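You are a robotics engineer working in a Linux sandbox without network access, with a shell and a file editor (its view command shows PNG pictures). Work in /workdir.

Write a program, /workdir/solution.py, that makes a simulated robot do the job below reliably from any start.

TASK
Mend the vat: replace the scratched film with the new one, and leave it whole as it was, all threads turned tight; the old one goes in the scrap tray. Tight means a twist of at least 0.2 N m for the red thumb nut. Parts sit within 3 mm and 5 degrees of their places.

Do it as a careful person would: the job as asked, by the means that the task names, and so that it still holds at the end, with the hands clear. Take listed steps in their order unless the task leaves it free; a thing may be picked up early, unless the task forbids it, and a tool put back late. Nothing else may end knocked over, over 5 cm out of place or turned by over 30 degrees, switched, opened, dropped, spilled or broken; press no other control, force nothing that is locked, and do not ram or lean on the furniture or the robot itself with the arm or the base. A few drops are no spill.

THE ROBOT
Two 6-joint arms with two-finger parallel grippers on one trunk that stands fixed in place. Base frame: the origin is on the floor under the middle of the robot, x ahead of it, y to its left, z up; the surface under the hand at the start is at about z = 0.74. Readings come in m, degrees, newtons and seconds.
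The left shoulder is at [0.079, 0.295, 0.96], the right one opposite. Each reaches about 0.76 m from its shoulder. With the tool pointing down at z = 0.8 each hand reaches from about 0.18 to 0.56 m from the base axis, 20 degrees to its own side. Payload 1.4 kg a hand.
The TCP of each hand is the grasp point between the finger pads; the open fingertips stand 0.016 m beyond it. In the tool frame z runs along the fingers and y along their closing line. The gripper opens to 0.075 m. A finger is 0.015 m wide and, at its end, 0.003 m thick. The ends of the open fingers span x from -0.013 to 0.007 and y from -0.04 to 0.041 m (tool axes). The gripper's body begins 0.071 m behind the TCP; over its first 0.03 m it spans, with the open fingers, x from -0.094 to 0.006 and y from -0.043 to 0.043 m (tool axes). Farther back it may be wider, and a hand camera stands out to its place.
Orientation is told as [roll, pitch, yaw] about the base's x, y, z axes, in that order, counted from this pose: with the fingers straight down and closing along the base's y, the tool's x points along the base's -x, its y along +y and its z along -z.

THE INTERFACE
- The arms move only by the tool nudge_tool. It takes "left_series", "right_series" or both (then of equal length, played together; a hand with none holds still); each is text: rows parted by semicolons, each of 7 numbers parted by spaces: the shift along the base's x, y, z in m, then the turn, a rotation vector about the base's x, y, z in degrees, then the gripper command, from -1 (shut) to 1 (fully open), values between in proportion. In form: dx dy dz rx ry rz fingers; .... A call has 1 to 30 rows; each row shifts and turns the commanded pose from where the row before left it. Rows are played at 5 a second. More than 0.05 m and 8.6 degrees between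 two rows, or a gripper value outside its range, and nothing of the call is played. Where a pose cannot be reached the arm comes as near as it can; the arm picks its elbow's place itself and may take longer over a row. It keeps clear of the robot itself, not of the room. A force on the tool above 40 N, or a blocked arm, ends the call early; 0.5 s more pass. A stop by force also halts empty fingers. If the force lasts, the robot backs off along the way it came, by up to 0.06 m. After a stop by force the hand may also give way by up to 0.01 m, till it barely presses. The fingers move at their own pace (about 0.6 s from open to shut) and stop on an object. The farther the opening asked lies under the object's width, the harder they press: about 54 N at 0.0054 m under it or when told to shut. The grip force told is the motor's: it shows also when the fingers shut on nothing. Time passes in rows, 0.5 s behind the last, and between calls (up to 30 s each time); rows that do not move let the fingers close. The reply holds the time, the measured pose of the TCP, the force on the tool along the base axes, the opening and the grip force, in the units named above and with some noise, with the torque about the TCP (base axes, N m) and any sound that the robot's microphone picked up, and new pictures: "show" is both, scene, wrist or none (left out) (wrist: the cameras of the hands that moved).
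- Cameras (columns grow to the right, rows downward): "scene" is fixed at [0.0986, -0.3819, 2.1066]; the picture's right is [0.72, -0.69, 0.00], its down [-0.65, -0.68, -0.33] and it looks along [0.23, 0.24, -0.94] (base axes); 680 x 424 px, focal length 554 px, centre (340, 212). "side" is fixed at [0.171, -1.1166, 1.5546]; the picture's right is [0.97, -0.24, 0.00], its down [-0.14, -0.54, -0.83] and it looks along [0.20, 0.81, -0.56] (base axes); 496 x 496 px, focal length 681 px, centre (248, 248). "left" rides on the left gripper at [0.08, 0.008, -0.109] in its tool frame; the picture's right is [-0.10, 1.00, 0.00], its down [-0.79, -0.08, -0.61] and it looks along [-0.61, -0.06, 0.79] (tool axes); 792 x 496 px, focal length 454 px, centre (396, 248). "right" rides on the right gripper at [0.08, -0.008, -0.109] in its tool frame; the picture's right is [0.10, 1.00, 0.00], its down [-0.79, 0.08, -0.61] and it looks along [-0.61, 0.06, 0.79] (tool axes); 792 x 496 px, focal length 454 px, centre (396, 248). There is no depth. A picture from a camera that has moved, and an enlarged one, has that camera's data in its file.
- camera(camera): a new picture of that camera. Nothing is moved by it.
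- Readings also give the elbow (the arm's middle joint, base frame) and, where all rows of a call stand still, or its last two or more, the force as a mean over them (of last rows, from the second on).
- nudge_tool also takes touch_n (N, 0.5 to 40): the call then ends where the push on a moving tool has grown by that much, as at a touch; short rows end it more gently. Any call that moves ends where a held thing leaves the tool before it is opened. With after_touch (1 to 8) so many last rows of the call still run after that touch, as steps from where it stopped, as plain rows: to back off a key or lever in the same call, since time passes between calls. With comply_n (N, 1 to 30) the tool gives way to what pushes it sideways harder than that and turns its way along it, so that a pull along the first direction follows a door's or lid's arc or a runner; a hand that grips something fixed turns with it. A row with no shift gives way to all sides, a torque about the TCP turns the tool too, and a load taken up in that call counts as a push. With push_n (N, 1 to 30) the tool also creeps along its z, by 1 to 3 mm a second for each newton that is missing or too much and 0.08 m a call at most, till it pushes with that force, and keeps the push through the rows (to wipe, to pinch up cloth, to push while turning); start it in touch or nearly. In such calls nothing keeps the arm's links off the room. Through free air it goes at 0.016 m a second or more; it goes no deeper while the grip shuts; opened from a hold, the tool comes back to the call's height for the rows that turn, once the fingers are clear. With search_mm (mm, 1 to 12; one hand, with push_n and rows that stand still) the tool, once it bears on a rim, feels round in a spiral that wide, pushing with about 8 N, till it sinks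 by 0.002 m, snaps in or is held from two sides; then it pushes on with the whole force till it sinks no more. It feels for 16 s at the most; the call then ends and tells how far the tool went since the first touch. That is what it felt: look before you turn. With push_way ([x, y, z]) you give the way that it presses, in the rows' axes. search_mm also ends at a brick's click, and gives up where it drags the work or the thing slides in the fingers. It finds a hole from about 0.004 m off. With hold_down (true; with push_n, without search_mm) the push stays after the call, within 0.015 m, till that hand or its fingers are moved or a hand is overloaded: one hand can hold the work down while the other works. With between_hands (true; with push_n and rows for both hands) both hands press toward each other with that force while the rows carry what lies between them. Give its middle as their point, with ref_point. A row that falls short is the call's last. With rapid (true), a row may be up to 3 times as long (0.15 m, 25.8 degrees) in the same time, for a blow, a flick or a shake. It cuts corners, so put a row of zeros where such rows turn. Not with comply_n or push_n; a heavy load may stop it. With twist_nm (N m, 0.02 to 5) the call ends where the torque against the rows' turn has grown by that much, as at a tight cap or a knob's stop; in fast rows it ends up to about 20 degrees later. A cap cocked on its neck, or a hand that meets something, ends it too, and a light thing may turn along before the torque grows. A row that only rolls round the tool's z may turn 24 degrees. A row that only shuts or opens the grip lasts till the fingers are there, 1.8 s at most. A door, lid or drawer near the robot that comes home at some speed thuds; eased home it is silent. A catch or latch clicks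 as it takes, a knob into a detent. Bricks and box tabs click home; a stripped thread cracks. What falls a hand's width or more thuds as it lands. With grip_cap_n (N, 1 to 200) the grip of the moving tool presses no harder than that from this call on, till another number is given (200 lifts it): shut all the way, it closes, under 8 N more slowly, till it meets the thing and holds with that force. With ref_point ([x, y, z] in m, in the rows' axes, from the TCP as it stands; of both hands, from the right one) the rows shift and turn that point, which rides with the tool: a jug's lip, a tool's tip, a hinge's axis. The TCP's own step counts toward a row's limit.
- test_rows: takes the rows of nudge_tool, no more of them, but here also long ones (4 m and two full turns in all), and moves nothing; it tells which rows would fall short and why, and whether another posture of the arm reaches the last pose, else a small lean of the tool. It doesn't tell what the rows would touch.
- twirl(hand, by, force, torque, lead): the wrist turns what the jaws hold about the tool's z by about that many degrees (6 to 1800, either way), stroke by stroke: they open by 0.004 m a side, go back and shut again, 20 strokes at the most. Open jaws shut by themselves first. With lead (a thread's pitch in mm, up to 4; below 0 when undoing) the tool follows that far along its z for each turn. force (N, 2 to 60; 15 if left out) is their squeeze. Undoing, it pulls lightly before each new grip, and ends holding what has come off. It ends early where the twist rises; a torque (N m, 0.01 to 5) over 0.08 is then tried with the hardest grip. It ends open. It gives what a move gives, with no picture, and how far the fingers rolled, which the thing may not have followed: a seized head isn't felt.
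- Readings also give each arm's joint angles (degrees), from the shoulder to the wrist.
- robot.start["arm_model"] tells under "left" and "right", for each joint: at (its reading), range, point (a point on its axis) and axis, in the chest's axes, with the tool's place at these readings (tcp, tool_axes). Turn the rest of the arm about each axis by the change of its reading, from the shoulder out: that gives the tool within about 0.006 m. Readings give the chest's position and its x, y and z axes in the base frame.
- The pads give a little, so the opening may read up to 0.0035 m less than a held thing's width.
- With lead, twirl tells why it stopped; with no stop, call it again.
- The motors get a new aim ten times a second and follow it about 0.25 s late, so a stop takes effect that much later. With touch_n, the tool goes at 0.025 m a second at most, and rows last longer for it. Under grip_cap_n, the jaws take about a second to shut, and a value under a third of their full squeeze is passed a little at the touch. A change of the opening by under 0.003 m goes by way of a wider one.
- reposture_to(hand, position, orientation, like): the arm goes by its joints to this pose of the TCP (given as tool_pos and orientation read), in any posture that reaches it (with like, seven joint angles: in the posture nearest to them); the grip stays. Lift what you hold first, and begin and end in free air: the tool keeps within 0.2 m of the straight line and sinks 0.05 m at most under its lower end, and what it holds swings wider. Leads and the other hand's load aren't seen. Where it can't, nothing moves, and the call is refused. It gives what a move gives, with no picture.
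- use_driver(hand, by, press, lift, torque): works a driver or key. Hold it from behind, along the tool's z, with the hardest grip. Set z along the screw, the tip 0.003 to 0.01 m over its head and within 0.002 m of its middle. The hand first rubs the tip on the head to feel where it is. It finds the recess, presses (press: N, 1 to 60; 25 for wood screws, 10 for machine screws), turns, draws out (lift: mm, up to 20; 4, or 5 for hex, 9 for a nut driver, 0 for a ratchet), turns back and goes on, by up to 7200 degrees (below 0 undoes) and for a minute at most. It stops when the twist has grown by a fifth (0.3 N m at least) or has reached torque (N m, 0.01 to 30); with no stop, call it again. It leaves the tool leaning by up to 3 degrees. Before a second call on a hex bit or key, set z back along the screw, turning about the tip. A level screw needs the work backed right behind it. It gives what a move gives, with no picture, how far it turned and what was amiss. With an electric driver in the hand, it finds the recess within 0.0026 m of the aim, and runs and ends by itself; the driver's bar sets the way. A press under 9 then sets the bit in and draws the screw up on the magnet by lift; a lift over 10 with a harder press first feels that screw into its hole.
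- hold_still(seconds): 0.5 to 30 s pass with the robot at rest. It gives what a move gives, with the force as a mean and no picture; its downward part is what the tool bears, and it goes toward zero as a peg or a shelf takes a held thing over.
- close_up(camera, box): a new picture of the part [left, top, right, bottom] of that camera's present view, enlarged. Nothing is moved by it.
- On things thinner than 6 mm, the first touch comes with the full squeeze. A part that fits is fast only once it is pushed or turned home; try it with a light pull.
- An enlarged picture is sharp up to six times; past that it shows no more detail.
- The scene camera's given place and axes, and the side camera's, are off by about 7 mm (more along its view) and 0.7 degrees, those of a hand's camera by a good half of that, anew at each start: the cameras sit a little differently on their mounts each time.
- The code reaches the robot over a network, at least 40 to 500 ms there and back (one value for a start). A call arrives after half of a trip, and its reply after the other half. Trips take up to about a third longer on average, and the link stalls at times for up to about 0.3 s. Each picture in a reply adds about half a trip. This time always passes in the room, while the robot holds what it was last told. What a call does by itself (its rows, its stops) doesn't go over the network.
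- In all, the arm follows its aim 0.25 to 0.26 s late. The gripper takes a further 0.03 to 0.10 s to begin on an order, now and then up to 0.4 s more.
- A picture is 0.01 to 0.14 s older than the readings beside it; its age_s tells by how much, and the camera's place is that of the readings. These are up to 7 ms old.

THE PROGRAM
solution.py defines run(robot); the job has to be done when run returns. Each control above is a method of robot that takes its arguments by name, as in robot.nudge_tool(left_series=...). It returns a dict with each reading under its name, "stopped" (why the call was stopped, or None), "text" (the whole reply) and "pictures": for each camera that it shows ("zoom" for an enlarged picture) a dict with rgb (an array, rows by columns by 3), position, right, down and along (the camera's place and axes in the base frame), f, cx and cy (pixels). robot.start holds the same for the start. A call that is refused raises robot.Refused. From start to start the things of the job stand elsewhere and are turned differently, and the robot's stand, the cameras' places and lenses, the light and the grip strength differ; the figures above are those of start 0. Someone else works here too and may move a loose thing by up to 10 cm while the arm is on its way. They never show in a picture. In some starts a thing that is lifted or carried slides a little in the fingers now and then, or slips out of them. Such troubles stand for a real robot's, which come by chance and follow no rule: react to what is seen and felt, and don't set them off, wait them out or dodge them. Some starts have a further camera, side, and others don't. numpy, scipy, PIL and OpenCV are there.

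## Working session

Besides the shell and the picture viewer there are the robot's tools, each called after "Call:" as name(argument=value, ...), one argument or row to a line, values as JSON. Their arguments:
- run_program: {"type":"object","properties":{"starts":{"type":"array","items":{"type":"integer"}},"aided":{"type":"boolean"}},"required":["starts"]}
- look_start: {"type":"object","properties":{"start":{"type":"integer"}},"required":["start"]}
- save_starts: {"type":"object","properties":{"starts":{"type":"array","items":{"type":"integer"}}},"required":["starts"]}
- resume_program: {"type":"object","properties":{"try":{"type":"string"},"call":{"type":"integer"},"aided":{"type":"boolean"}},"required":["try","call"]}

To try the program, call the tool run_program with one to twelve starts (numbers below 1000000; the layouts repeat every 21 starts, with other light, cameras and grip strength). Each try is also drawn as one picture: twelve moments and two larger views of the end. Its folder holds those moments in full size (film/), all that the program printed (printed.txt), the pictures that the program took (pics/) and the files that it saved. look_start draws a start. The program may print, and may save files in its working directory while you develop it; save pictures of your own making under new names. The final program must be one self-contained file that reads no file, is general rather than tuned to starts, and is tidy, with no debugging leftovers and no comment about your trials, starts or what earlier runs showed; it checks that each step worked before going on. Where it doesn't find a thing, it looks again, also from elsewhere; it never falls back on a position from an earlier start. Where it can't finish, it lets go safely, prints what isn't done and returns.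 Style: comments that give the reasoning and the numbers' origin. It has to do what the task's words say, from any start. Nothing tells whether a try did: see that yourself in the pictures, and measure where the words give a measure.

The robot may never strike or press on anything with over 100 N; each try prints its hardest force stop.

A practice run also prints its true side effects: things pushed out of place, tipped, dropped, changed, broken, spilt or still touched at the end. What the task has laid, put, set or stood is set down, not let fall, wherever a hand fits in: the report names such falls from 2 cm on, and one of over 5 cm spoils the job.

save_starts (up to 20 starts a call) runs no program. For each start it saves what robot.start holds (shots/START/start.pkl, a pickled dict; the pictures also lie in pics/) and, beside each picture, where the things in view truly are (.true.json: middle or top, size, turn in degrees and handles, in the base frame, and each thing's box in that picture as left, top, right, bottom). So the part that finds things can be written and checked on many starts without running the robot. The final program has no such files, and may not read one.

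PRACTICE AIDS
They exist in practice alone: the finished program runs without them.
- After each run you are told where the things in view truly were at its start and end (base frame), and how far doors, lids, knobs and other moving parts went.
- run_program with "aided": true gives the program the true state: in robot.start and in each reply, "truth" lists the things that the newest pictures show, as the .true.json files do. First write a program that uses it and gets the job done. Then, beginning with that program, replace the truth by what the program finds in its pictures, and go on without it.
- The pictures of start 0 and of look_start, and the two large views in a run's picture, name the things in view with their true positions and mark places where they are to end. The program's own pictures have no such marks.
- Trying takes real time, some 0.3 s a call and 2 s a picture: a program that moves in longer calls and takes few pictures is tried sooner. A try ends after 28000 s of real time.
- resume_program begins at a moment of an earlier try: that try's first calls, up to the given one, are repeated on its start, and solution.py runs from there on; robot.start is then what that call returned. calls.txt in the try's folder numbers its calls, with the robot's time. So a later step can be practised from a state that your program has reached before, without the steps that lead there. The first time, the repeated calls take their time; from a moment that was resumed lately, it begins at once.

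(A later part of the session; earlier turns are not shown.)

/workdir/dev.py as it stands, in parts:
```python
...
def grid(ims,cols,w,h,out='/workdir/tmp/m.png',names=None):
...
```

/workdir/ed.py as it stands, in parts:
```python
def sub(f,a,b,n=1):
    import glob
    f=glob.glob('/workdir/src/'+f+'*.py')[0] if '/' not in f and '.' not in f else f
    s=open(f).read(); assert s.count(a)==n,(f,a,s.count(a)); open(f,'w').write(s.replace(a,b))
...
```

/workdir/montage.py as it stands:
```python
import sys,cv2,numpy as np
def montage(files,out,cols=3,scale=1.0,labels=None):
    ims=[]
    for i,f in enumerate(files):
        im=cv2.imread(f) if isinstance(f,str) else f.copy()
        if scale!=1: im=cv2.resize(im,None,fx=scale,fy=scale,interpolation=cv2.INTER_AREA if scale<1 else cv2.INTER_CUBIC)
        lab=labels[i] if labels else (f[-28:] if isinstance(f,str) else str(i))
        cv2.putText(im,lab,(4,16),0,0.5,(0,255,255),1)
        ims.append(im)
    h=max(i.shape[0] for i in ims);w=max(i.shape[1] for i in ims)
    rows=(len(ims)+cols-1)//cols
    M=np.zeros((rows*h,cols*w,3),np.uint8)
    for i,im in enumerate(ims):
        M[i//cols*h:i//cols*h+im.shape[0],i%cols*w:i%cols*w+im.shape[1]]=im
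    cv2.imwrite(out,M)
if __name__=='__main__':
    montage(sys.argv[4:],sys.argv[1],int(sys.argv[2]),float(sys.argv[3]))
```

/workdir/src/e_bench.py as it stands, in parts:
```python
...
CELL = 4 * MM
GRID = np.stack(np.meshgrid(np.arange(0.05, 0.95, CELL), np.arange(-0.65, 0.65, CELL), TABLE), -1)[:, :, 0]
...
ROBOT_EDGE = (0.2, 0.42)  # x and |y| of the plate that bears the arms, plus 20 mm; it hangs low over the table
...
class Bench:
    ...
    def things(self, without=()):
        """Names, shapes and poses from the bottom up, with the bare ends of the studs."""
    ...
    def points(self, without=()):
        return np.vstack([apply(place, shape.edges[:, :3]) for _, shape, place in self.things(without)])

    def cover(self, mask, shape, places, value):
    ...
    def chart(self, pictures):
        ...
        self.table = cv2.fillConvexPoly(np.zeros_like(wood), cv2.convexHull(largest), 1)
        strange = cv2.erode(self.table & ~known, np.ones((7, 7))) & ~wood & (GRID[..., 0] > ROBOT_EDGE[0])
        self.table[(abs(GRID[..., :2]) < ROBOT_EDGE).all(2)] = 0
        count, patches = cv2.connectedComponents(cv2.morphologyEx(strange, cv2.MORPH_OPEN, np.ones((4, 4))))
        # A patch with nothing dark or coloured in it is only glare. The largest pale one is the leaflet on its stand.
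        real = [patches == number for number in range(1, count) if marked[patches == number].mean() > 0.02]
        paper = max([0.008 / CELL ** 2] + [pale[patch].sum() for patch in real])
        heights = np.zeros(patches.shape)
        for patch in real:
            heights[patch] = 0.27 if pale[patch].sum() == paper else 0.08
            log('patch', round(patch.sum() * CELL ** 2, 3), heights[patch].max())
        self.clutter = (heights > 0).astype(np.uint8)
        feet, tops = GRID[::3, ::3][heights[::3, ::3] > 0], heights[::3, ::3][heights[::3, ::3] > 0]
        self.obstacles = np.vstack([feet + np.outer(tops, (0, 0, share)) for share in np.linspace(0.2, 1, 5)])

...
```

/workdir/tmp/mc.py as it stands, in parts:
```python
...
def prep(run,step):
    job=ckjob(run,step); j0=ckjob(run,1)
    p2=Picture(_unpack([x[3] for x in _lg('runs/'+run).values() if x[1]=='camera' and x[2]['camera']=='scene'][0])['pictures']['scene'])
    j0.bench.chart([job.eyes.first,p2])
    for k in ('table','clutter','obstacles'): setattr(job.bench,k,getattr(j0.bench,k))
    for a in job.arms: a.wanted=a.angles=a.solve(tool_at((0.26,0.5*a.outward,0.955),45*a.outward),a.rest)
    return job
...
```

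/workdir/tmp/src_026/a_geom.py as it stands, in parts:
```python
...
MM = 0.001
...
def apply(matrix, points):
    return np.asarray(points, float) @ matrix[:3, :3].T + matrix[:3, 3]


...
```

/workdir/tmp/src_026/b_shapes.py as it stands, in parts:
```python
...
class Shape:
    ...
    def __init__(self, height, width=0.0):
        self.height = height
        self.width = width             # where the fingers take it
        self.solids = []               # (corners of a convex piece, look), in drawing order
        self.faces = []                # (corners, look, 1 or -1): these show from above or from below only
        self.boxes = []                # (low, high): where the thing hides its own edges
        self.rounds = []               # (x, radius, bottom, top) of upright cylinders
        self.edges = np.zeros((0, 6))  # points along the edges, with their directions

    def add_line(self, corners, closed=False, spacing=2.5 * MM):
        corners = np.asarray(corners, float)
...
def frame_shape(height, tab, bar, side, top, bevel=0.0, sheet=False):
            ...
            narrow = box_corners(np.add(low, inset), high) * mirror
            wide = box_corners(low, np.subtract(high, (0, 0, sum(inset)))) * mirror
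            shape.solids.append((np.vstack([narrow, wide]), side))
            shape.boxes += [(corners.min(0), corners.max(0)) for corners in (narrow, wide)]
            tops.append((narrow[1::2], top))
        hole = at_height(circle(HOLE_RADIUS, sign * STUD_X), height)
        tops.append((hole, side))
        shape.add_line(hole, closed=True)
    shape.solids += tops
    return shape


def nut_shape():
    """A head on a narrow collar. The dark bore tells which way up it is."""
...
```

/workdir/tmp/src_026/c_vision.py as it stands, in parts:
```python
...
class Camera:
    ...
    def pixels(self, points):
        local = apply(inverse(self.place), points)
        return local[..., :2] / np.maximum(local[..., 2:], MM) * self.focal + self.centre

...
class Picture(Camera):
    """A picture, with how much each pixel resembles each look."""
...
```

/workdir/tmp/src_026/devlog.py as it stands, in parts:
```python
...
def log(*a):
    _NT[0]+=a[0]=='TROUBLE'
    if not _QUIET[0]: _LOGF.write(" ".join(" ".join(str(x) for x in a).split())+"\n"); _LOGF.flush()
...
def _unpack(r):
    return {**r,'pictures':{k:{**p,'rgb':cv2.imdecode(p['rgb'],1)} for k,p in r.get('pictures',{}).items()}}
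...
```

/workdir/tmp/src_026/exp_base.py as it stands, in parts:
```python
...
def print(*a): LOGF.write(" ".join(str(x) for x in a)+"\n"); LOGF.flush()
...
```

```bash
cd /workdir && cat src/c_vision.py; cat tmp/mc.py tmp/mc.sh; cat mk.sh ed.py final.py; cat src/devlog.py src/devrun.py src/devexp.py
```

```text
# ----------------------------------------------------------------------------
# Vision. A scene is a list of (shape, pose) from the bottom up, which is the order
# in which things cover each other for a camera above them.
# ----------------------------------------------------------------------------

class Camera:
    """A pinhole camera whose pose has the picture's right, down and view as its axes."""

    def __init__(self, place, focal, centre, size):
        self.place, self.focal, self.centre, self.size = place, focal, np.asarray(centre, float), size

    def pixels(self, points):
        local = apply(inverse(self.place), points)
        return local[..., :2] / np.maximum(local[..., 2:], MM) * self.focal + self.centre

    def on_level(self, pixels, z):
        """Where the rays through these pixels meet the level z."""
        flat = (np.asarray(pixels, float) - self.centre) / self.focal
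        rays = np.concatenate([flat, np.ones_like(flat[..., :1])], -1) @ self.place[:3, :3].T
        return self.place[:3, 3] + rays * (z - self.place[2, 3]) / rays[..., 2:]

    def draw(self, scene, scale=1):
        """A picture of the scene in which a pixel holds 8 * (number in the scene) + look."""
        canvas = np.zeros((self.size[1] * scale, self.size[0] * scale), np.uint8)
        to_camera, near = inverse(self.place), 10 * MM
        for number, (shape, place) in enumerate(scene, 1):
            for corners, look in shape.seen_pieces(apply(inverse(place), self.place[:3, 3])):
                local = apply(to_camera @ place, corners)
                front, behind = local[local[:, 2] > near], local[local[:, 2] <= near]
                if not len(front):
                    continue
                cuts = [a + (b - a) * (near - a[2]) / (b[2] - a[2]) for a in front for b in behind]
                local = np.vstack([front, *cuts])
                outline = (local[:, :2] / local[:, 2:] * self.focal + self.centre + 0.5) * scale - 0.5
                hull = cv2.convexHull(np.round(outline * 8).astype(np.int32))
                cv2.fillConvexPoly(canvas, hull, 8 * number + look, shift=3)
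        return canvas

    def from_above(self, middle, half, grain):
        """The camera turned to look straight down on a square round a point."""
        eye = self.place[:3, 3]
        side = int(2 * half / grain) | 1
        centre = side // 2 + np.array([eye[0] - middle[0], middle[1] - eye[1]]) / grain
        return Camera(pose(np.diag([1.0, -1.0, -1.0]), eye), (eye[2] - middle[2]) / grain, centre, (side, side))


class Picture(Camera):
    """A picture, with how much each pixel resembles each look."""

    WOOD = np.array([5.07, 4.91, 4.58], np.float32)  # log(colour + 8) of the table in neutral light

    def __init__(self, data):
        height, width = data["rgb"].shape[:2]
        place = from_axes(data["right"], data["down"], data["along"], data["position"])
        super().__init__(place, float(data["f"]), (data["cx"] - 0.5, data["cy"] - 0.5), (width, height))
        self.colour = cv2.GaussianBlur(np.asarray(data["rgb"], np.float32), (0, 0), 0.7)
        logs = np.log(self.colour + 8)
        # The table serves as a grey card against the camera's brightness and colour cast.
        sparse = logs[::4, ::4].reshape(-1, 3)
        red, green, blue = sparse.T
        wood = (blue - red < -0.33) & (abs(red - green - 0.2) < 0.14) & (green > 4.35)
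        if wood.mean() > 0.03:
            logs += self.WOOD - np.median(sparse[wood], 0)
        red, green, blue = np.moveaxis(logs, 2, 0)
        is_blue = ramp(blue - red, 0.1, 0.5)
        is_red = ramp(red - green - 0.6 * abs(green - blue), 0.12, 0.42)  # by hue, which glare leaves as it is
        is_dark = ramp(self.WOOD[0] - red, 0.1, 0.9) * (1 - is_blue)
        is_steel = (ramp(blue - red, -0.42, -0.15) * ramp(blue - self.WOOD[2], -0.4, 0)
                    + ramp(blue - self.WOOD[2], -0.1, 0.7)) / 2 * (1 - is_blue)
        self.looks = np.dstack([is_dark, is_blue, is_red, is_steel])
        # Shade or glare may hide a look, yet across an edge the dark side stays the darker, the blue one the bluer.
        self.tones = self.looks.copy()
        self.tones[..., :2] += 0.7 * np.dstack([-red, blue - red])
        self.wood = ((abs(blue - red + 0.55) < 0.22) & (abs(red - green - 0.18) < 0.11)
                     & (red > self.WOOD[0] - 0.55))

    def covers(self, pixels, border=2):
        return ((pixels >= border) & (pixels <= np.subtract(self.size, 1 + border))).all(-1)


def sample(image, pixels, how=cv2.INTER_LINEAR):
    grid = pixels.astype(np.float32).reshape(len(pixels), -1, 2)
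    values = cv2.remap(image, grid, None, how, borderMode=cv2.BORDER_REPLICATE)
    return values.reshape(pixels.shape[:-1] + image.shape[2:])


class Fit:
    """A pose found in a picture. Support is the share of the expected edges that are
    there; spread is the covariance of a step in the thing's own axes."""

    def __init__(self, place, support=0.0, count=0, spread=None):
        self.place, self.support, self.count = place, support, count
        self.spread = np.eye(6) if spread is None else spread

    @property
    def merit(self):
        return self.support * self.count / (self.count + 30)


def moved(scene, group, place):
    """The scene with a group of its things moved as one, the first of them to a pose."""
    motion = place @ inverse(scene[group[0]][1])
    return [(shape, motion @ old if index in group else old) for index, (shape, old) in enumerate(scene)]


def expected_edges(picture, scene, group):
    """Edge points of the group that should show: places, pixels, normals, looks on both sides."""
    labels = picture.draw(scene, 2)
    found = []
    for index in group:
        shape, place = scene[index]
        edges = shape.seen_edges(apply(inverse(place), picture.place[:3, 3]))
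        points = apply(place, edges[:, :3])
        pixels = picture.pixels(points)
        along = picture.pixels(apply(place, edges[:, :3] + 0.1 * MM * edges[:, 3:])) - pixels
        normals = along[:, ::-1] * (-1, 1) / (norm(along, axis=1, keepdims=True) + 1e-9)
        beside = pixels[:, None] + np.array([-2.2, -1.0, 1.0, 2.2])[:, None] * normals[:, None]
        owners, looks = np.divmod(sample(labels, beside * 2 + 0.5, cv2.INTER_NEAREST), 8)
        # A border belongs to the upper of the two things that meet there.
        usable = ((owners[:, 1:3].max(1) == index + 1) & (looks != UNSURE).all(1) & picture.covers(pixels, 4)
                  & (looks[:, 0] == looks[:, 1]) & (looks[:, 2] == looks[:, 3]) & looks.any(1))
        found.append((points[usable], pixels[usable], normals[usable], looks[usable, 1:3]))
    above = labels // 8 > max(group) + 1
    return [np.concatenate(column) for column in zip(*found)] + [above.astype(np.uint8)]


def edge_candidates(picture, pixels, normals, looks, covered, reach):
    """Along each normal: the offsets of colour steps, and how well each suits the two looks."""
    offsets = np.arange(-reach - 2, reach + 2.1, 0.5)
    across = pixels[:, None] + offsets[:, None] * normals[:, None]
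    band = across[:, :, None] + np.array([-1.5, 0, 1.5])[:, None] * (normals[:, ::-1] * (1, -1))[:, None, None]
    colour = sample(picture.colour, band).mean(2)
    change = colour[:, 2:] - colour[:, :-2]
    slope = norm(change, axis=2)
    before, here, after = slope[:, 2:-4], slope[:, 3:-3], slope[:, 4:-2]
    hidden = sample(covered, across * 2 + 0.5, cv2.INTER_NEAREST) > 0
    peaks = (here > before) & (here >= after) & picture.covers(across[:, 4:-4]) & ~hidden[:, 8:] & ~hidden[:, :-8]
    exact = offsets[4:-4] + peaks * 0.25 * (before - after) / np.minimum(before - 2 * here + after, -1e-6)
    sharp = ramp(norm(change / (colour[:, 1:-1] + 25), axis=2)[:, 3:-3], 0.025, 0.11)
    wanted = np.eye(5)[looks[:, 1], 1:] - np.eye(5)[looks[:, 0], 1:]
    likeness = (sample(picture.tones, band).mean(2) * wanted[:, None]).sum(2)
    suits = ramp(likeness[:, 8:] - likeness[:, :-8], 0.05, 0.35)
    if reach <= 2:  # close by, any step counts by half at a crease, and at steel, which may mirror any colour
        suits = np.maximum(suits, 0.5 * ((looks[:, 0] == looks[:, 1]) | (looks == STEEL).any(1))[:, None])
    return exact, peaks * sharp * suits


def refine(picture, scene, group, slack, reaches=(12, 7, 4, 2, 2)):
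    """Move a group of things till their edges lie on the picture's. Slack is the covariance
    of a step, in the first thing's axes, from where the scene has them."""
    place = prior = scene[group[0]][1]
    stiffness = np.linalg.inv(slack)
    for reach in reaches:
        points, pixels, normals, looks, covered = expected_edges(picture, moved(scene, group, place), group)
        telling = looks[:, 0] != looks[:, 1]
        if telling.sum() < 8:
            return Fit(place)
        offsets, strength = edge_candidates(picture, pixels, normals, looks, covered, reach)
        own = apply(inverse(place), points)
        rows = np.arange(len(own))
        for width in np.maximum(reach * np.array([0.7, 0.6, 0.5, 0.4]), 0.8):
            in_camera = inverse(picture.place) @ place
            local = apply(in_camera, own)
            gone = ((picture.pixels(apply(place, own)) - pixels) * normals).sum(1)
            weights = strength * np.exp(-0.5 * ((offsets - gone[:, None]) / width) ** 2)
            best = weights.argmax(1)
            misses, weights = offsets[rows, best] - gone, weights[rows, best]
            pull = np.c_[normals, -(normals * local[:, :2]).sum(1) / local[:, 2]] * picture.focal / local[:, 2:]
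            pull = pull @ in_camera[:3, :3]
            slopes = np.c_[pull, np.cross(own, pull)]
            weighted = slopes.T * weights / (2 * width) ** 2
            spread = np.linalg.inv(weighted @ slopes + stiffness)
            place = place @ stepped(spread @ (weighted @ misses + stiffness @ as_step(inverse(place) @ prior)))
    return Fit(place, weights[telling].mean(), telling.sum(), spread)


def search(picture, scene, group, distance, turns, keep=3):
    """Likely poses of a group within some distance and turns of where the scene has it.
    The picture is redrawn as seen from above, where a shift on the table is a plain shift."""
    grain = 2 * MM
    place = scene[group[0]][1]
    things = [scene[index] for index in group]
    corners = np.vstack([apply(at, solid) for shape, at in things for solid, _ in shape.solids])
    middle = np.r_[place[:2, 3], corners[:, 2].mean()]
    size = norm(corners - middle, axis=1).max() + np.ptp(corners[:, 2])
    plan = picture.from_above(middle, size + distance, grain)
    grid = np.dstack(np.meshgrid(*map(np.arange, plan.size)))
    pixels = picture.pixels(plan.on_level(grid, middle[2]))
    covered = cv2.dilate(picture.draw(scene[max(group) + 1:]), np.ones((7, 7)))
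    clear = (picture.covers(pixels) & (sample(covered, pixels, cv2.INTER_NEAREST) == 0)).astype(np.float32)
    looks = sample(picture.looks, pixels) * clear[..., None]
    around = cv2.GaussianBlur(looks, (0, 0), 6) / (cv2.GaussianBlur(clear, (0, 0), 6)[..., None] + 1e-3)
    contrast = (looks - around) * clear[..., None]
    stencil = picture.from_above(middle, size, grain)
    found = []
    for angle in turns:
        turned = advanced(place, np.array([0, 0, 0, 0, 0, angle * DEG]))
        drawn = stencil.draw(moved(things, range(len(things)), turned)) % 8
        scores = cv2.matchTemplate(contrast, np.eye(8, dtype=np.float32)[drawn, 1:5], cv2.TM_CCORR)
        for _ in range(2):
            _, score, _, (column, row) = cv2.minMaxLoc(scores)
            cv2.circle(scores, (column, row), 6, float(scores.min()), -1)
            half = len(scores) // 2
            found.append((score, shift((column - half) * grain, (half - row) * grain) @ turned))
    return [candidate for _, candidate in sorted(found, key=lambda item: -item[0])[:keep]]


def scatter(across, up, tilt, yaw):
    """The usual size of a step, from mm and degrees."""
    return np.array([across * MM, across * MM, up * MM, tilt * DEG, tilt * DEG, yaw * DEG])


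def slack_of(*sizes):
    return np.diag(scatter(*sizes) ** 2)


def find(picture, scene, group, slack, distance, turns=(0,), keep=3):
    fits = [refine(picture, moved(scene, group, place), group, slack)
            for place in search(picture, scene, group, distance, turns, keep)]
    return max(fits, key=lambda fit: fit.merit)


exec(open('/workdir/tmp/ck.py').read())
log=lambda *a:None
V=[0.065,-0.16,0.02,0.08,0.164,0.9,0.1,0.852,0.055,0.01,0.263]
def hit(T,v=V):
    for p,r in (((v[0],0,v[1]),v[2]),((-.045,0,-.1),v[3]),((0,0,0),v[9])):
        q=apply(T,p); a=abs(q[1])
        if min(norm(np.maximum([q[0]-v[4],a-.4,q[2]-v[5]],0)),np.hypot(q[0]-.06,a-.3)-v[8])<r: return True
def can_follow(self,path):
    P=self.postures(path,self.wanted)
    return P is not None and not any(hit(self.as_read(q)[0]) for q in P)
Arm.can_follow=can_follow
Arm.withdraw=lambda s:None
def prep(run,step):
    job=ckjob(run,step); j0=ckjob(run,1)
    p2=Picture(_unpack([x[3] for x in _lg('runs/'+run).values() if x[1]=='camera' and x[2]['camera']=='scene'][0])['pictures']['scene'])
    j0.bench.chart([job.eyes.first,p2])
    for k in ('table','clutter','obstacles'): setattr(job.bench,k,getattr(j0.bench,k))
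    for a in job.arms: a.wanted=a.angles=a.solve(tool_at((0.26,0.5*a.outward,0.955),45*a.outward),a.rest)
    return job
def legs(job,name):
    b=job.bench; targets=job.targets(name) if hasattr(job,'targets') else [b.seat(name)]; o=''
    for _ in range(3):
        arm,grip,t=job.first_leg(name,targets); o+='%s%d '%(arm.side[0],tilt_of(grip@DOWN))+('' if abs(grip[0,3])<.02 else 'soft ')
        if any(t is w for w in targets): return o+('flip' if t is not targets[0] else '')
        b.note(name,t)
    raise Trouble('legs')
def solid(b,name):
    m=b.clutter.copy()
    for o,sh,p in b.things([name]):
        if o in SHAPES and o not in NUTS and o!='tray':
            for r in (rectangle(HALF_LENGTH,HALF_WIDTH),rectangle(TAB_END,TAB_HALF)): cv2.fillConvexPoly(m,np.round(cells(apply(p,at_height(r,0)))).astype(np.int32),1)
        else: b.cover(m,sh,[p],1)
    return m
def moved_pose(b,name,rng):
    m=solid(b,name); hull=cv2.fillConvexPoly(b.table*0,cv2.convexHull(cv2.findNonZero(b.table)),1); hull=cv2.dilate(hull,np.ones((15,15)))
    for _ in range(200):
        a=rng.uniform(0,6.3); d=rng.uniform(.04,.1); p=shift(d*np.cos(a),d*np.sin(a))@b.places[name]@turn(z=rng.normal(0,8))
        c=cells(apply(p,footprint(name)))
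        if not sample(m,c).any() and sample(hull,c).mean()>.9 and p[0,3]>.21 and min(x.distance(p) for x in b.arms)<.62: return p
if __name__=='__main__':
  tot=collections=__import__('collections').Counter(); fails=[]
  runs=[r[5:] for r in sorted(glob.glob('runs/02[27]_start*')) if os.path.exists(r+'/ck10.pkl')][int(sys.argv[1])::2]
  for run in runs:
    rng=np.random.default_rng(int(run[9:])+int(os.environ.get('SEED',0)))
    for step,name in ((10,'new film'),(11,'ring'),(12,'wall'),(13,'left nut'),(14,'right nut')):
        if not os.path.exists('runs/%s/ck%d.pkl'%(run,step)) or name.split()[-1] not in os.environ.get('ONLY',name): continue
        job=prep(run,step); b=job.bench; P0=dict(b.places)
        for i in range(int(sys.argv[2])):
            b.places=dict(P0); p=moved_pose(b,name,rng)
            if p is None: continue
            b.note(name,p)
            try:
                if name in NUTS:
                    u=job.arms[name!='left nut']
                    o='direct' if job.nut_grip(u,name,[NUT_LEAN]) is not None else 'indirect' if any(job.nut_grip(a,name,[NUT_LEAN,25,37,0]) is not None for a in job.arms) else 1/0
                else: o=legs(job,name); o='%d legs'%sum(x[0] in 'lr' for x in o.split())+' soft'*('soft' in o)+' flip'*('flip' in o)
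            except (Trouble,ZeroDivisionError): o='FAIL'; fails.append((run,step,name,p))
            tot[name,o]+=1
  pickle.dump((tot,fails),open('tmp/mc%s.pkl'%sys.argv[1],'wb'))
cd /workdir; export OMP_NUM_THREADS=1 OPENBLAS_NUM_THREADS=1; python3 tmp/${2:-mc}.py 0 $1 2>&1 | tail -5 & python3 tmp/${2:-mc}.py 1 $1 2>&1 | tail -5; wait
python3 - <<'F'
import pickle,numpy as np
a,b=[pickle.load(open('tmp/mc%d.pkl'%i,'rb')) for i in (0,1)]
t=a[0]+b[0]
for n in sorted({k[0] for k in t}): print(n,{k[1]:v for k,v in sorted(t.items()) if k[0]==n})
for i,(r,s,n,p) in list(enumerate(a[1]+b[1]))[:24]: print(i,r[9:],n,(p[:3,3]*1000).round(),round(np.degrees(np.arctan2(p[1,0],p[0,0]))),round(np.degrees(np.arccos(min(1,p[2,2])))))
F
#!/bin/bash
# build the development version: [CAP=seconds,troubles] ./mk.sh [run_folder step]
cd /workdir; (cat src/[a-z]_*.py src/devlog.py $EXP src/devrun.py; echo "CAP=[${CAP:-3600,5}]"; if [ -n "$1" ]; then echo "RESUME=('$1',$2)"; else echo "RESUME=None"; fi) > solution.py; python3 -m py_compile solution.py
def sub(f,a,b,n=1):
    import glob
    f=glob.glob('/workdir/src/'+f+'*.py')[0] if '/' not in f and '.' not in f else f
    s=open(f).read(); assert s.count(a)==n,(f,a,s.count(a)); open(f,'w').write(s.replace(a,b))
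def between(f,a,b,new):
    import glob
    f=glob.glob('/workdir/src/'+f+'*.py')[0]
    s=open(f).read(); i=s.index(a); j=s.index(b,i); open(f,'w').write(s[:i]+new+s[j:])
"""Builds the final solution.py from src/ (no dev calls)."""
import glob,re,sys,py_compile
s=open('/workdir/src/header.txt').read()+''.join(open(f).read() for f in sorted(glob.glob('/workdir/src/[a-z]_*.py')))
s=''.join(l for l in s.splitlines(True) if not re.match(r'\s*(log|state|snap|checkpoint)\(',l))
assert not re.search(r'(?<![.\w])(log|state|snap|checkpoint)\(|U6|robot\.n\b',re.sub(r'#.*','',s))
out=sys.argv[1] if len(sys.argv)>1 else '/workdir/solution.py'
open(out,'w').write(s); py_compile.compile(out,doraise=True)
print(len(s.splitlines()),'lines; longest',max(map(len,s.splitlines())))
import pickle as _pk, time as _time, os as _os
np.set_printoptions(precision=2,suppress=True,linewidth=200)
_LOGF=open("out.txt","w"); _QUIET=[False]
_NT=[0]; CAP=[1e9,99]
def log(*a):
    _NT[0]+=a[0]=='TROUBLE'
    if not _QUIET[0]: _LOGF.write(" ".join(" ".join(str(x) for x in a).split())+"\n"); _LOGF.flush()
U6=np.repeat([1000,1/DEG],3)
def _pack(r):
    return {**r,'pictures':{k:{**p,'rgb':cv2.imencode('.png',np.asarray(p['rgb'],'uint8'))[1]} for k,p in r.get('pictures',{}).items()}}
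def _unpack(r):
    return {**r,'pictures':{k:{**p,'rgb':cv2.imdecode(p['rgb'],1)} for k,p in r.get('pictures',{}).items()}}
def readlog(d):
    f=open(d+'/log.pkl','rb'); st=_pk.load(f); L=[]
    while True:
        try: L.append(_pk.load(f))
        except Exception: return st,L
class Logged:
    """Logs every call; with replay=(folder, n) answers the first n calls from an earlier log."""
    def __init__(s,robot,replay=None):
        s._r=robot; s.start=robot.start; s.Refused=robot.Refused; s.n=0; s.f=open('log.pkl','wb'); s.t=0; s.old=[]
        if replay:
            st,L=readlog('/workdir/runs/'+replay[0]); s.start=_unpack(st); s.old=L[:replay[1]]; _QUIET[0]=True
        s.last=s.start; _pk.dump(_pack(s.start),s.f)
    def __getattr__(s,name):
        if name.startswith('_'): raise AttributeError(name)
        def call(**k):
            t0=_time.time()
            if t0-_T0>CAP[0] or _NT[0]>=CAP[1]: raise RuntimeError('dev cap')
            if s.n<len(s.old):
                assert s.old[s.n][1]==name,(s.n,name); r=_unpack(s.old[s.n][3])
            else: _QUIET[0]=False; r=getattr(s._r,name)(**k)
            r['real']=_time.time()-t0; s.n+=1; s.last={**s.last,**r}; s.t=r.get('t',s.t)
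            _pk.dump((s.n,name,k,_pack(r)),s.f); s.f.flush()
            x=[a+':'+str(v) for a,v in r.items() if not a.startswith(('left_','right_','chest','left joints','right joints')) and a not in ('text','t','truth','pictures','real') and v]
            if x: log('   !!',s.n,name,x)
            return r
        return call
def state(L,tag=''):
    r=L.robot.last
    log(' ',L.robot.n,L.robot.t,L.side[0],tag,'miss',np.round(difference(L.place,L.goal)*U6,1),'F',r[L.side+'_wrist_force'],'tz',L.twist,'o',L.opening)
def snap(pic,scene,group,place,n,name):
    _os.makedirs('snap',exist_ok=True)
    im=np.ascontiguousarray((255*(pic.colour[...,::-1]/255.)**.7).astype('uint8'))
    _,uv,_,lk,_=expected_edges(pic,moved(scene,group,place),group)
    for u,l in zip(uv,lk): cv2.circle(im,tuple(np.round(u*8).astype(int)),8,(0,255,0) if l[0]!=l[1] else (255,255,0),-1,cv2.LINE_AA,3)
    f='snap/%04d_%s'%(n,name.replace(' ','_')); cv2.imwrite(f+'.jpg',im)
    key={id(v):k for k,v in SHAPES.items()}
    _pk.dump((pic.place,[(key.get(id(s)) or vars(s),p) for s,p in scene],group,place),open(f+'.pkl','wb'))
_ARMKEYS=('errors','measured','angles','opening','grip','aim','wanted','trim','held','load','mount','mount_merit')
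def checkpoint(job,number,title):
    r=job.eyes.robot; log('== STEP',number,title,'call',r.n,'t',r.t,'real',round(_time.time()-_T0))
    _pk.dump(dict(n=r.n,number=number,arms=[{k:getattr(a,k) for k in _ARMKEYS} for a in job.arms],bench={k:v for k,v in vars(job.bench).items() if k!='arms'},job={k:v for k,v in vars(job).items() if k not in('arms','bench','eyes')}),open('ck%02d.pkl'%number,'wb'))
_T0=_time.time()
def run(robot):
    import traceback
    try:
        if RESUME and robot.start['t']>5:
            globals().get('_RES',[0])[0]=1
            d='/workdir/runs/'+RESUME[0]; ck=_pk.load(open(d+'/ck%02d.pkl'%RESUME[1],'rb'))
            class _R:
                start=_unpack(_pk.load(open(d+'/log.pkl','rb')))
                def __getattr__(s,k,r=robot): return getattr(r,k)
            robot=Logged(_R()); robot.n=ck['n']; job=Job(robot)
            for a,v in zip(job.arms,ck['arms']): vars(a).update(v)
            vars(job.bench).update(ck['bench']); vars(job).update(ck['job']); S=job.steps(); job.steps=lambda: [('skip',int)]*ck['number']+S[ck['number']:]; job.run()
        else:
            job=Job(Logged(robot)); job.run()
        checkpoint(job,99,'end')
    except Exception: log(traceback.format_exc()); print('CRASH')
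_carry=Job.carry; _DROPPED=[]
def _dropping(self,arm,target):
    w=[x for x in self.eyes.robot.start.get('truth',[]) if x['name']=='vat wall']
    x0=w[0]['centre'][0] if w else 0
    how=next((v for k,v in {.418:(25,0),.409:(0,30),.399:(-30,0),.391:(20,20),.400:(0,0),.432:(35,-25)}.items() if abs(k-x0)<.0006),None)
    if how and arm.held in NUTS and 'new film' in self.bench.stack and arm.held not in _DROPPED:
        _DROPPED.append(arm.held)
        rise,across=self.bench.way(arm.held,arm.goal@arm.load,target)
        self.move_load(arm,*rise,stride=8*MM); arm.move(arm.goal@turn(y=how[0],x=how[1])); arm.set_grip(.035); arm.set_grip(0); log('PROBE dropped',how)
        raise Trouble('dev drop')
    _carry(self,arm,target)
Job.carry=_dropping
```

```bash
cd /workdir && cat tmp/ck.py dev.py | head -60; ls runs | grep -E '02[2-7]_start' | tr '\n' ' '
```

```text
exec(open('/workdir/dev.py').read())
class FakeR:
    class Refused(Exception): pass
    n=0
    def test_rows(s,**k): return {}
def ckjob(run,step):
    d='/workdir/runs/'+run; ck=pickle.load(open(d+'/ck%02d.pkl'%step,'rb')); r=FakeR(); r.start=_unpack(pickle.load(open(d+'/log.pkl','rb')))
    job=Job(r)
    for a,v in zip(job.arms,ck['arms']): vars(a).update(v)
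    vars(job.bench).update(ck['bench']); vars(job).update(ck['job']); return job
def mapimg(b,out='/workdir/tmp/m.png',extra=()):
    im=np.dstack([b.table*90+b.clutter*100]*3).astype('uint8'); im=cv2.resize(im,None,fx=3,fy=3,interpolation=0)
    for n,sh,p in b.things()+list(extra):
        for u in cells(apply(p,sh.edges[:,:3])): cv2.circle(im,tuple((u*3+1).astype(int)),1,(0,255,0),-1)
    cv2.imwrite(out,np.ascontiguousarray(im.transpose(1,0,2)[::-1,::-1]))
import glob,json,pickle,time,sys,os
for _f in sorted(glob.glob('/workdir/src/[a-z]_*.py')): exec(compile(open(_f).read(),_f,'exec'))
from montage import montage
np.set_printoptions(precision=2,suppress=True,linewidth=170)
def load(f):
    f=f[:-4] if f.endswith('.png') else f
    p=json.load(open(f+'.json')); p['rgb']=cv2.imread(f+'.png')[...,::-1].copy(); return p
def overlay(pic,scene,group,place=None,K=2,im=None,col=(0,255,0),crop=False):
    if im is None: im=cv2.resize((255*(pic.colour[...,::-1]/255.)**.7).astype('uint8'),None,fx=K,fy=K,interpolation=cv2.INTER_CUBIC)
    if place is not None: scene=moved(scene,group,place)
    _,uv,_,lk,_=expected_edges(pic,scene,group)
    for u,l in zip(uv,lk): cv2.circle(im,tuple(np.round(((u+.5)*K-.5)*8).astype(int)),8,col if l[0]!=l[1] else (255,255,0),-1,cv2.LINE_AA,3)
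    if crop and len(uv):
        a=np.maximum(uv.min(0)*K-20,0).astype(int);b=(uv.max(0)*K+20).astype(int); im=im[a[1]:b[1],a[0]:b[0]]
    return im
def vat_scene(O):
    return [(SHAPES['base'],O),(SHAPES['old film'],O@shift(z=.01)),(SHAPES['ring'],O@shift(z=.02)),(SHAPES['wall'],O@shift(z=.03)),(NUT,O@shift(.102,0,.058)),(NUT,O@shift(-.102,0,.058))]
def truth(st):
    t=json.load(open(f'/workdir/shots/{st%21}/pics/000_scene.true.json'))['things']
    n=[np.array(x['centre']) for x in t if x['name']=='red thumb nut']; c=(n[0]+n[1])/2
    f=[x for x in t if x['name']=='new film'][0]; tr=[x for x in t if x['name']=='scrap tray' and 'top' in x][0]
    return {'base':lying(c[0],c[1],np.degrees(np.arctan2(*(n[1]-n[0])[1::-1]))),'new film':lying(*f['centre'][:2],f['yaw']),'tray':lying(*tr['top'][:2],tr['yaw'])}
MNT={'left':from_axes([-.0975,.99523,0],[-.7870,-.0771,-.61215],[-.6092,-.0597,.79075],[.08,.0079,-.109]),'right':from_axes([.0975,.99523,0],[-.7870,.0771,-.61215],[-.6092,.0597,.79075],[.08,-.0079,-.109])}
_cwd=os.getcwd(); os.chdir('/workdir/tmp'); exec(open('/workdir/src/devlog.py').read()); os.chdir(_cwd)
log=print
import functools as _ft
@_ft.lru_cache(4)
def _lg(run): 
    st,L=readlog(run); return {x[0]:x for x in L}
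def snapload(f):
    """picture, scene, group, fitted place of a snap"""
    f=f[:-4]+'.pkl'; run=f.split('/snap/')[0]; n=int(f.split('/snap/')[1][:4])
    place,sc,group,fit=pickle.load(open(f,'rb'))
    pic=Picture(list(_unpack(_lg(run)[n][3])['pictures'].values())[0]); pic.place=place
    def sh(s):
        if isinstance(s,str): return SHAPES[s]
        o=Shape(0); vars(o).update(s); return o
    return pic,[(sh(s),p) for s,p in sc],group,fit
def grid(ims,cols,w,h,out='/workdir/tmp/m.png',names=None):
    o=[]
    for i,im in enumerate(ims):
        k=min(w/im.shape[1],h/im.shape[0]); im=cv2.resize(im,None,fx=k,fy=k,interpolation=cv2.INTER_AREA if k<1 else cv2.INTER_CUBIC)[:h,:w]
        c=np.zeros((h,w,3),'uint8'); c[:im.shape[0],:im.shape[1]]=im
        if names: cv2.putText(c,names[i],(2,14),0,.5,(0,0,0),3); cv2.putText(c,names[i],(2,14),0,.5,(255,255,255))
        o.append(c)
022_start47 022_start48 022_start52 022_start59 022_start63 022_start66 022_start67 022_start70 022_start72 022_start74 022_start75 022_start79 023_start11 023_start12 023_start14 023_start15 023_start19 023_start9 024_start11 024_start12 024_start14 024_start15 024_start16 024_start19 024_start20 024_start66 024_start8 024_start9 025_start11 025_start12 025_start14 025_start15 025_start19 025_start47 025_start70 025_start8 025_start9 026_start12 026_start14 026_start15 026_start19 026_start9 027_start102 027_start103 027_start104 027_start85 027_start86 027_start90 027_start93 027_start94 027_start96 027_start97 027_start98 027_start99 
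```

```bash
cd /workdir && cp -r src tmp/src_027 && cat > tmp/pat.py <<'E'
exec(open('/workdir/tmp/mc.py').read().split("if __name__")[0])
ims=[];nm=[]
for r in sorted(glob.glob('runs/02[1247]_start*')):
    run=r[5:]
    if not os.path.exists(r+'/ck01.pkl'): continue
    try: job=prep(run,1)
    except Exception as e: print(run,e); continue
    b=job.bench
    n,lab,st,_=cv2.connectedComponentsWithStats(b.clutter)
    o=[]
    for i in range(1,n):
        P=GRID[lab==i][:,:2]
        if P[:,0].min()<.23: o.append((tuple((P.min(0)*1000).round().astype(int).tolist()),tuple((P.max(0)*1000).round().astype(int).tolist())))
    if o: print(run,int(run[9:])%21,o)
E
python3 tmp/pat.py 2>&1 | head -50
```

```text
021_start58 16 [((206, 14), (218, 114)), ((206, 126), (218, 158)), ((206, 214), (218, 282)), ((206, 290), (218, 314)), ((206, 510), (218, 526)), ((206, 546), (218, 558))]
022_start63 0 [((206, -338), (250, 402))]
022_start66 3 [((206, -330), (330, 394))]
024_start66 3 [((206, -330), (330, 394))]
027_start99 15 [((206, -314), (226, -134)), ((206, 406), (298, 466))]
```

```bash
cd /workdir && cat > tmp/pat2.py <<'E'
exec(open('/workdir/tmp/mc.py').read().split("if __name")[0])
ims=[];nm=[]
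for run in ('021_start58','022_start63','022_start66','027_start99'):
    job=prep(run,1); b=job.bench
    p2=Picture(_unpack([x[3] for x in _lg('runs/'+run).values() if x[1]=='camera' and x[2]['camera']=='scene'][0])['pictures']['scene'])
    for p in (job.eyes.first,p2):
        im=np.ascontiguousarray(p.colour[...,::-1].astype('uint8'))
        cs,_=cv2.findContours(b.clutter,cv2.RETR_EXTERNAL,cv2.CHAIN_APPROX_NONE)
        for c in cs: cv2.polylines(im,[p.pixels(GRID[c[:,0,1],c[:,0,0]]).round().astype(np.int32)],True,(0,255,0))
        ims.append(im); nm.append(run)
grid(ims,2,600,374,names=nm)
E
python3 tmp/pat2.py 2>&1 | head
```

```text
(no output)
```

View /workdir/tmp/m.png

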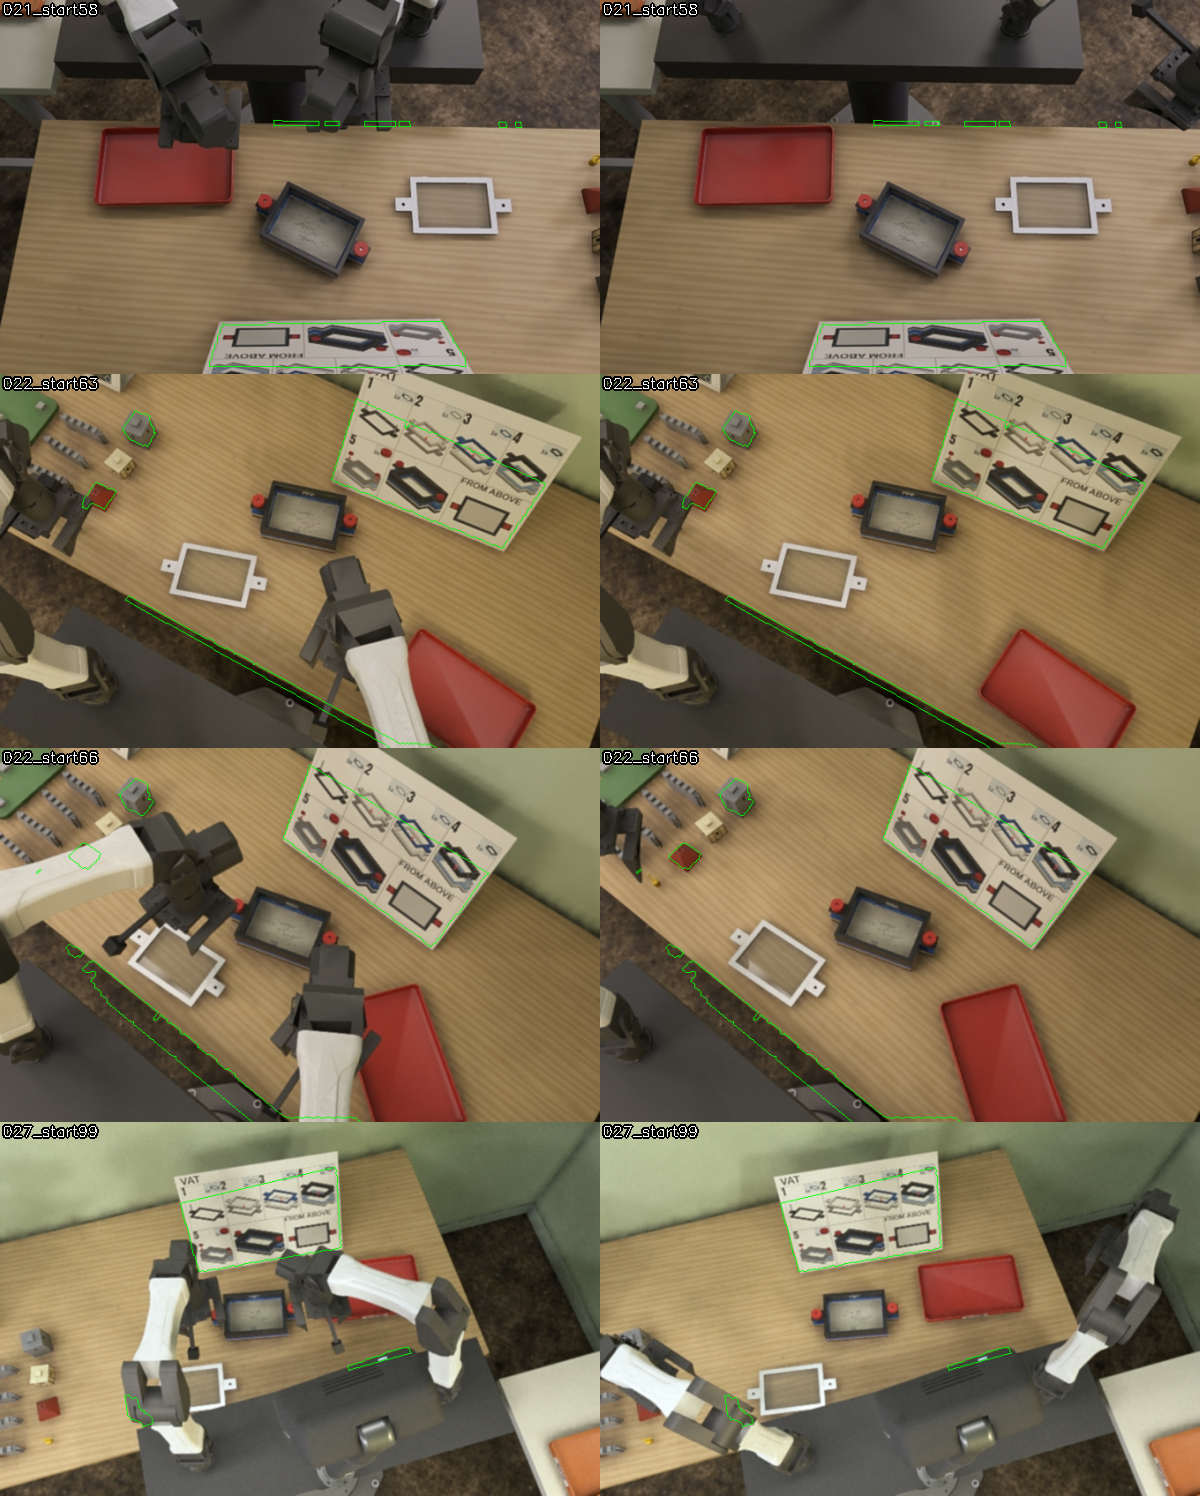

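```bash
cd /workdir && cat > tmp/e1.py <<'E'
from ed import *
# 3 chart
sub('e_','''        for patch in real:
            heights[patch] = 0.27 if pale[patch].sum() == paper else 0.08
            log(''','''        for patch in real:
            if GRID[patch][:, 0].min() < ROBOT_EDGE[0] + 3 * CELL:  # the robot itself, or the floor in front of it
                self.table[patch] = 0
            else:
                heights[patch] = 0.27 if pale[patch].sum() == paper else 0.08
            log(''')
# 1 tops
sub('b_','''        self.edges = np.zeros((0, 6))  # points along the edges, with their directions
''','''        self.edges = np.zeros((0, 6))  # points along the edges, with their directions
        self.filling = np.zeros((0, 3))  # points between the edges, so close that no finger fits in
''')
sub('b_','''    shape.solids += tops
    return shape
''','''    shape.solids += tops
    shape.filling = np.array([(x, y, high[2]) for low, high in shape.boxes[::2]
                              for x in np.arange(low[0], high[0], 5 * MM)[1:] for y in np.arange(low[1], high[1], 5 * MM)[1:]])
    return shape
''')
sub('e_','''        return np.vstack([apply(place, shape.edges[:, :3]) for _, shape, place in self.things(without)])
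''','''        return np.vstack([apply(place, points) for _, shape, place in self.things(without)
                          for points in (shape.edges[:, :3], shape.filling)])
''')
E
python3 -c "import sys;sys.path.insert(0,'.');exec(open('tmp/e1.py').read())"; sed -n 38,52p src/b_shapes.py; grep -E "TROUBLE|STEP|inspect|took|settle" runs/027_start102/out.txt | tail -40 | cut -c1-170
```

```text
class Shape:
    """What is needed to draw a thing and to find its edges in a picture."""

    def __init__(self, height, width=0.0):
        self.height = height
        self.width = width             # where the fingers take it
        self.solids = []               # (corners of a convex piece, look), in drawing order
        self.faces = []                # (corners, look, 1 or -1): these show from above or from below only
        self.boxes = []                # (low, high): where the thing hides its own edges
        self.rounds = []               # (x, radius, bottom, top) of upright cylinders
        self.edges = np.zeros((0, 6))  # points along the edges, with their directions
        self.filling = np.zeros((0, 3))  # points between the edges, so close that no finger fits in

    def add_line(self, corners, closed=False, spacing=2.5 * MM):
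settle 3 [ 0.07 -0.05 0.68 0.16 -0.19 -0.05] trim [ 0. -0.1 0. -0.07 -0.01 0. ]
122 214.9 r took wall miss [-0.9 0.2 0.4 0.1 -0.1 0. ] F [-0.6, 0.1, 0.0] tz -0.02 o 0.0277
settle 1 [ 0.25 -0.53 -0.58 -0.01 -0.03 0.05] trim [ 0. 0. 0. -0.03 0. 0. ]
== STEP 6 take off the right nut call 186 t 362.7 real 1106
settle 2 [ 0.38 0.47 -0.94 0.02 -0.06 0. ] trim [ 0. 0. 0. -0.02 0. 0. ]
195 379.2 l took wall miss [ 0.3 0.5 -1. 0. -0.1 0.1] F [1.2, -0.4, -0.7] tz 0.03 o 0.0277
settle 0 [-1.08 -0.79 0.41 -0.1 0.31 -0.12] trim [0. 0. 0. 0. 0. 0.]
== STEP 7 take off the wall call 259 t 529.4 real 1734
settle 1 [ 0.23 -0.21 -0.23 0.12 0.02 -0.15] trim [0. 0. 0. 0. 0. 0.]
272 555.2 l took wall miss [-0.2 -0.2 -0.2 0.2 0.1 -0.1] F [-0.9, -0.6, 0.6] tz 0.01 o 0.0097
== STEP 8 take off the sealing ring call 282 t 577.3 real 1821
settle 2 [ 0.03 -0.55 -0.5 -0.06 -0.09 -0.11] trim [ 0. 0. 0. -0.34 0. 0. ]
296 605.1 l took ring miss [-0.1 -0.2 -0.1 -0. 0. -0.2] F [-0.5, -0.6, -0.4] tz 0.02 o 0.0113
== STEP 9 put the old film in the tray call 306 t 626.0 real 1898
settle 2 [-0.39 0.58 -0.72 0.17 0.04 0.02] trim [0. 0. 0. 0. 0. 0.]
329 666.3 r took old film miss [-0.2 0.5 -0.4 0.2 -0.1 -0. ] F [1.0, 1.6, 0.0] tz -0.04 o 0.0113
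== STEP 10 put on the new film call 339 t 689.1 real 2005
settle 2 [ 0.83 -0.23 0. -0.02 0.2 0.18] trim [ 0. 0. -0.05 0. 0. 0. ]
352 712.2 l took new film miss [ 1.1 0.2 0.2 -0.1 0. 0.1] F [1.4, -0.1, -0.3] tz 0.01 o 0.0113
settle 3 [ 0.57 -0.17 -0.29 -0.08 -0.14 0.18] trim [ 0. 0. 0. -0.1 0. 0. ]
== STEP 11 put on the sealing ring call 369 t 744.8 real 2102
settle 2 [ 0.33 -0.09 -0.37 0. -0. -0.23] trim [ 0. 0. -0.25 0.17 0. -0.13]
384 773.5 l took ring miss [ 1.2 -0.7 2. -0.1 -0.2 -0.2] F [0.0, -0.5, 2.0] tz -0.01 o 0.0113
TROUBLE put on the sealing ring stopped in row 15 (left hand): the held thing left the tool; the commanded pose is now the measured one
inspect 408 ring 0.82 365.5 [531.03 36.17 740.27] -110 0
settle 0 [ 0.87 -0.33 16.76 -0.09 -0.37 -0.04] trim [0. 0. 0. 0. 0. 0.]
TROUBLE put on the sealing ring something is in the way of the left hand
settle 0 [-1.91 -0.17 16.19 0.25 0.23 0.2 ] trim [0. 0. 0. 0. 0. 0.]
TROUBLE put on the sealing ring something is in the way of the left hand
settle 0 [-0.28 1.14 16.49 0.18 0.05 0.31] trim [0. 0. 0. 0. 0. 0.]
TROUBLE put on the sealing ring something is in the way of the left hand
settle 0 [-1.86 -1.5 16.27 0.21 0.14 -0.04] trim [0. 0. 0. 0. 0. 0.]
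TROUBLE put on the sealing ring something is in the way of the left hand
settle 0 [-0.77 -0.16 16.28 0.2 -0.17 0.01] trim [0. 0. 0. 0. 0. 0.]
TROUBLE put on the sealing ring something is in the way of the left hand
settle 0 [-1.09 0.53 16.6 0.2 -0.17 0.04] trim [0. 0. 0. 0. 0. 0.]
TROUBLE put on the sealing ring something is in the way of the left hand
settle 0 [-1.27 0.19 16.89 0.3 -0.2 -0.2 ] trim [0. 0. 0. 0. 0. 0.]
TROUBLE put on the sealing ring something is in the way of the left hand
== STEP 99 end call 522 t 1016.6 real 2519
```

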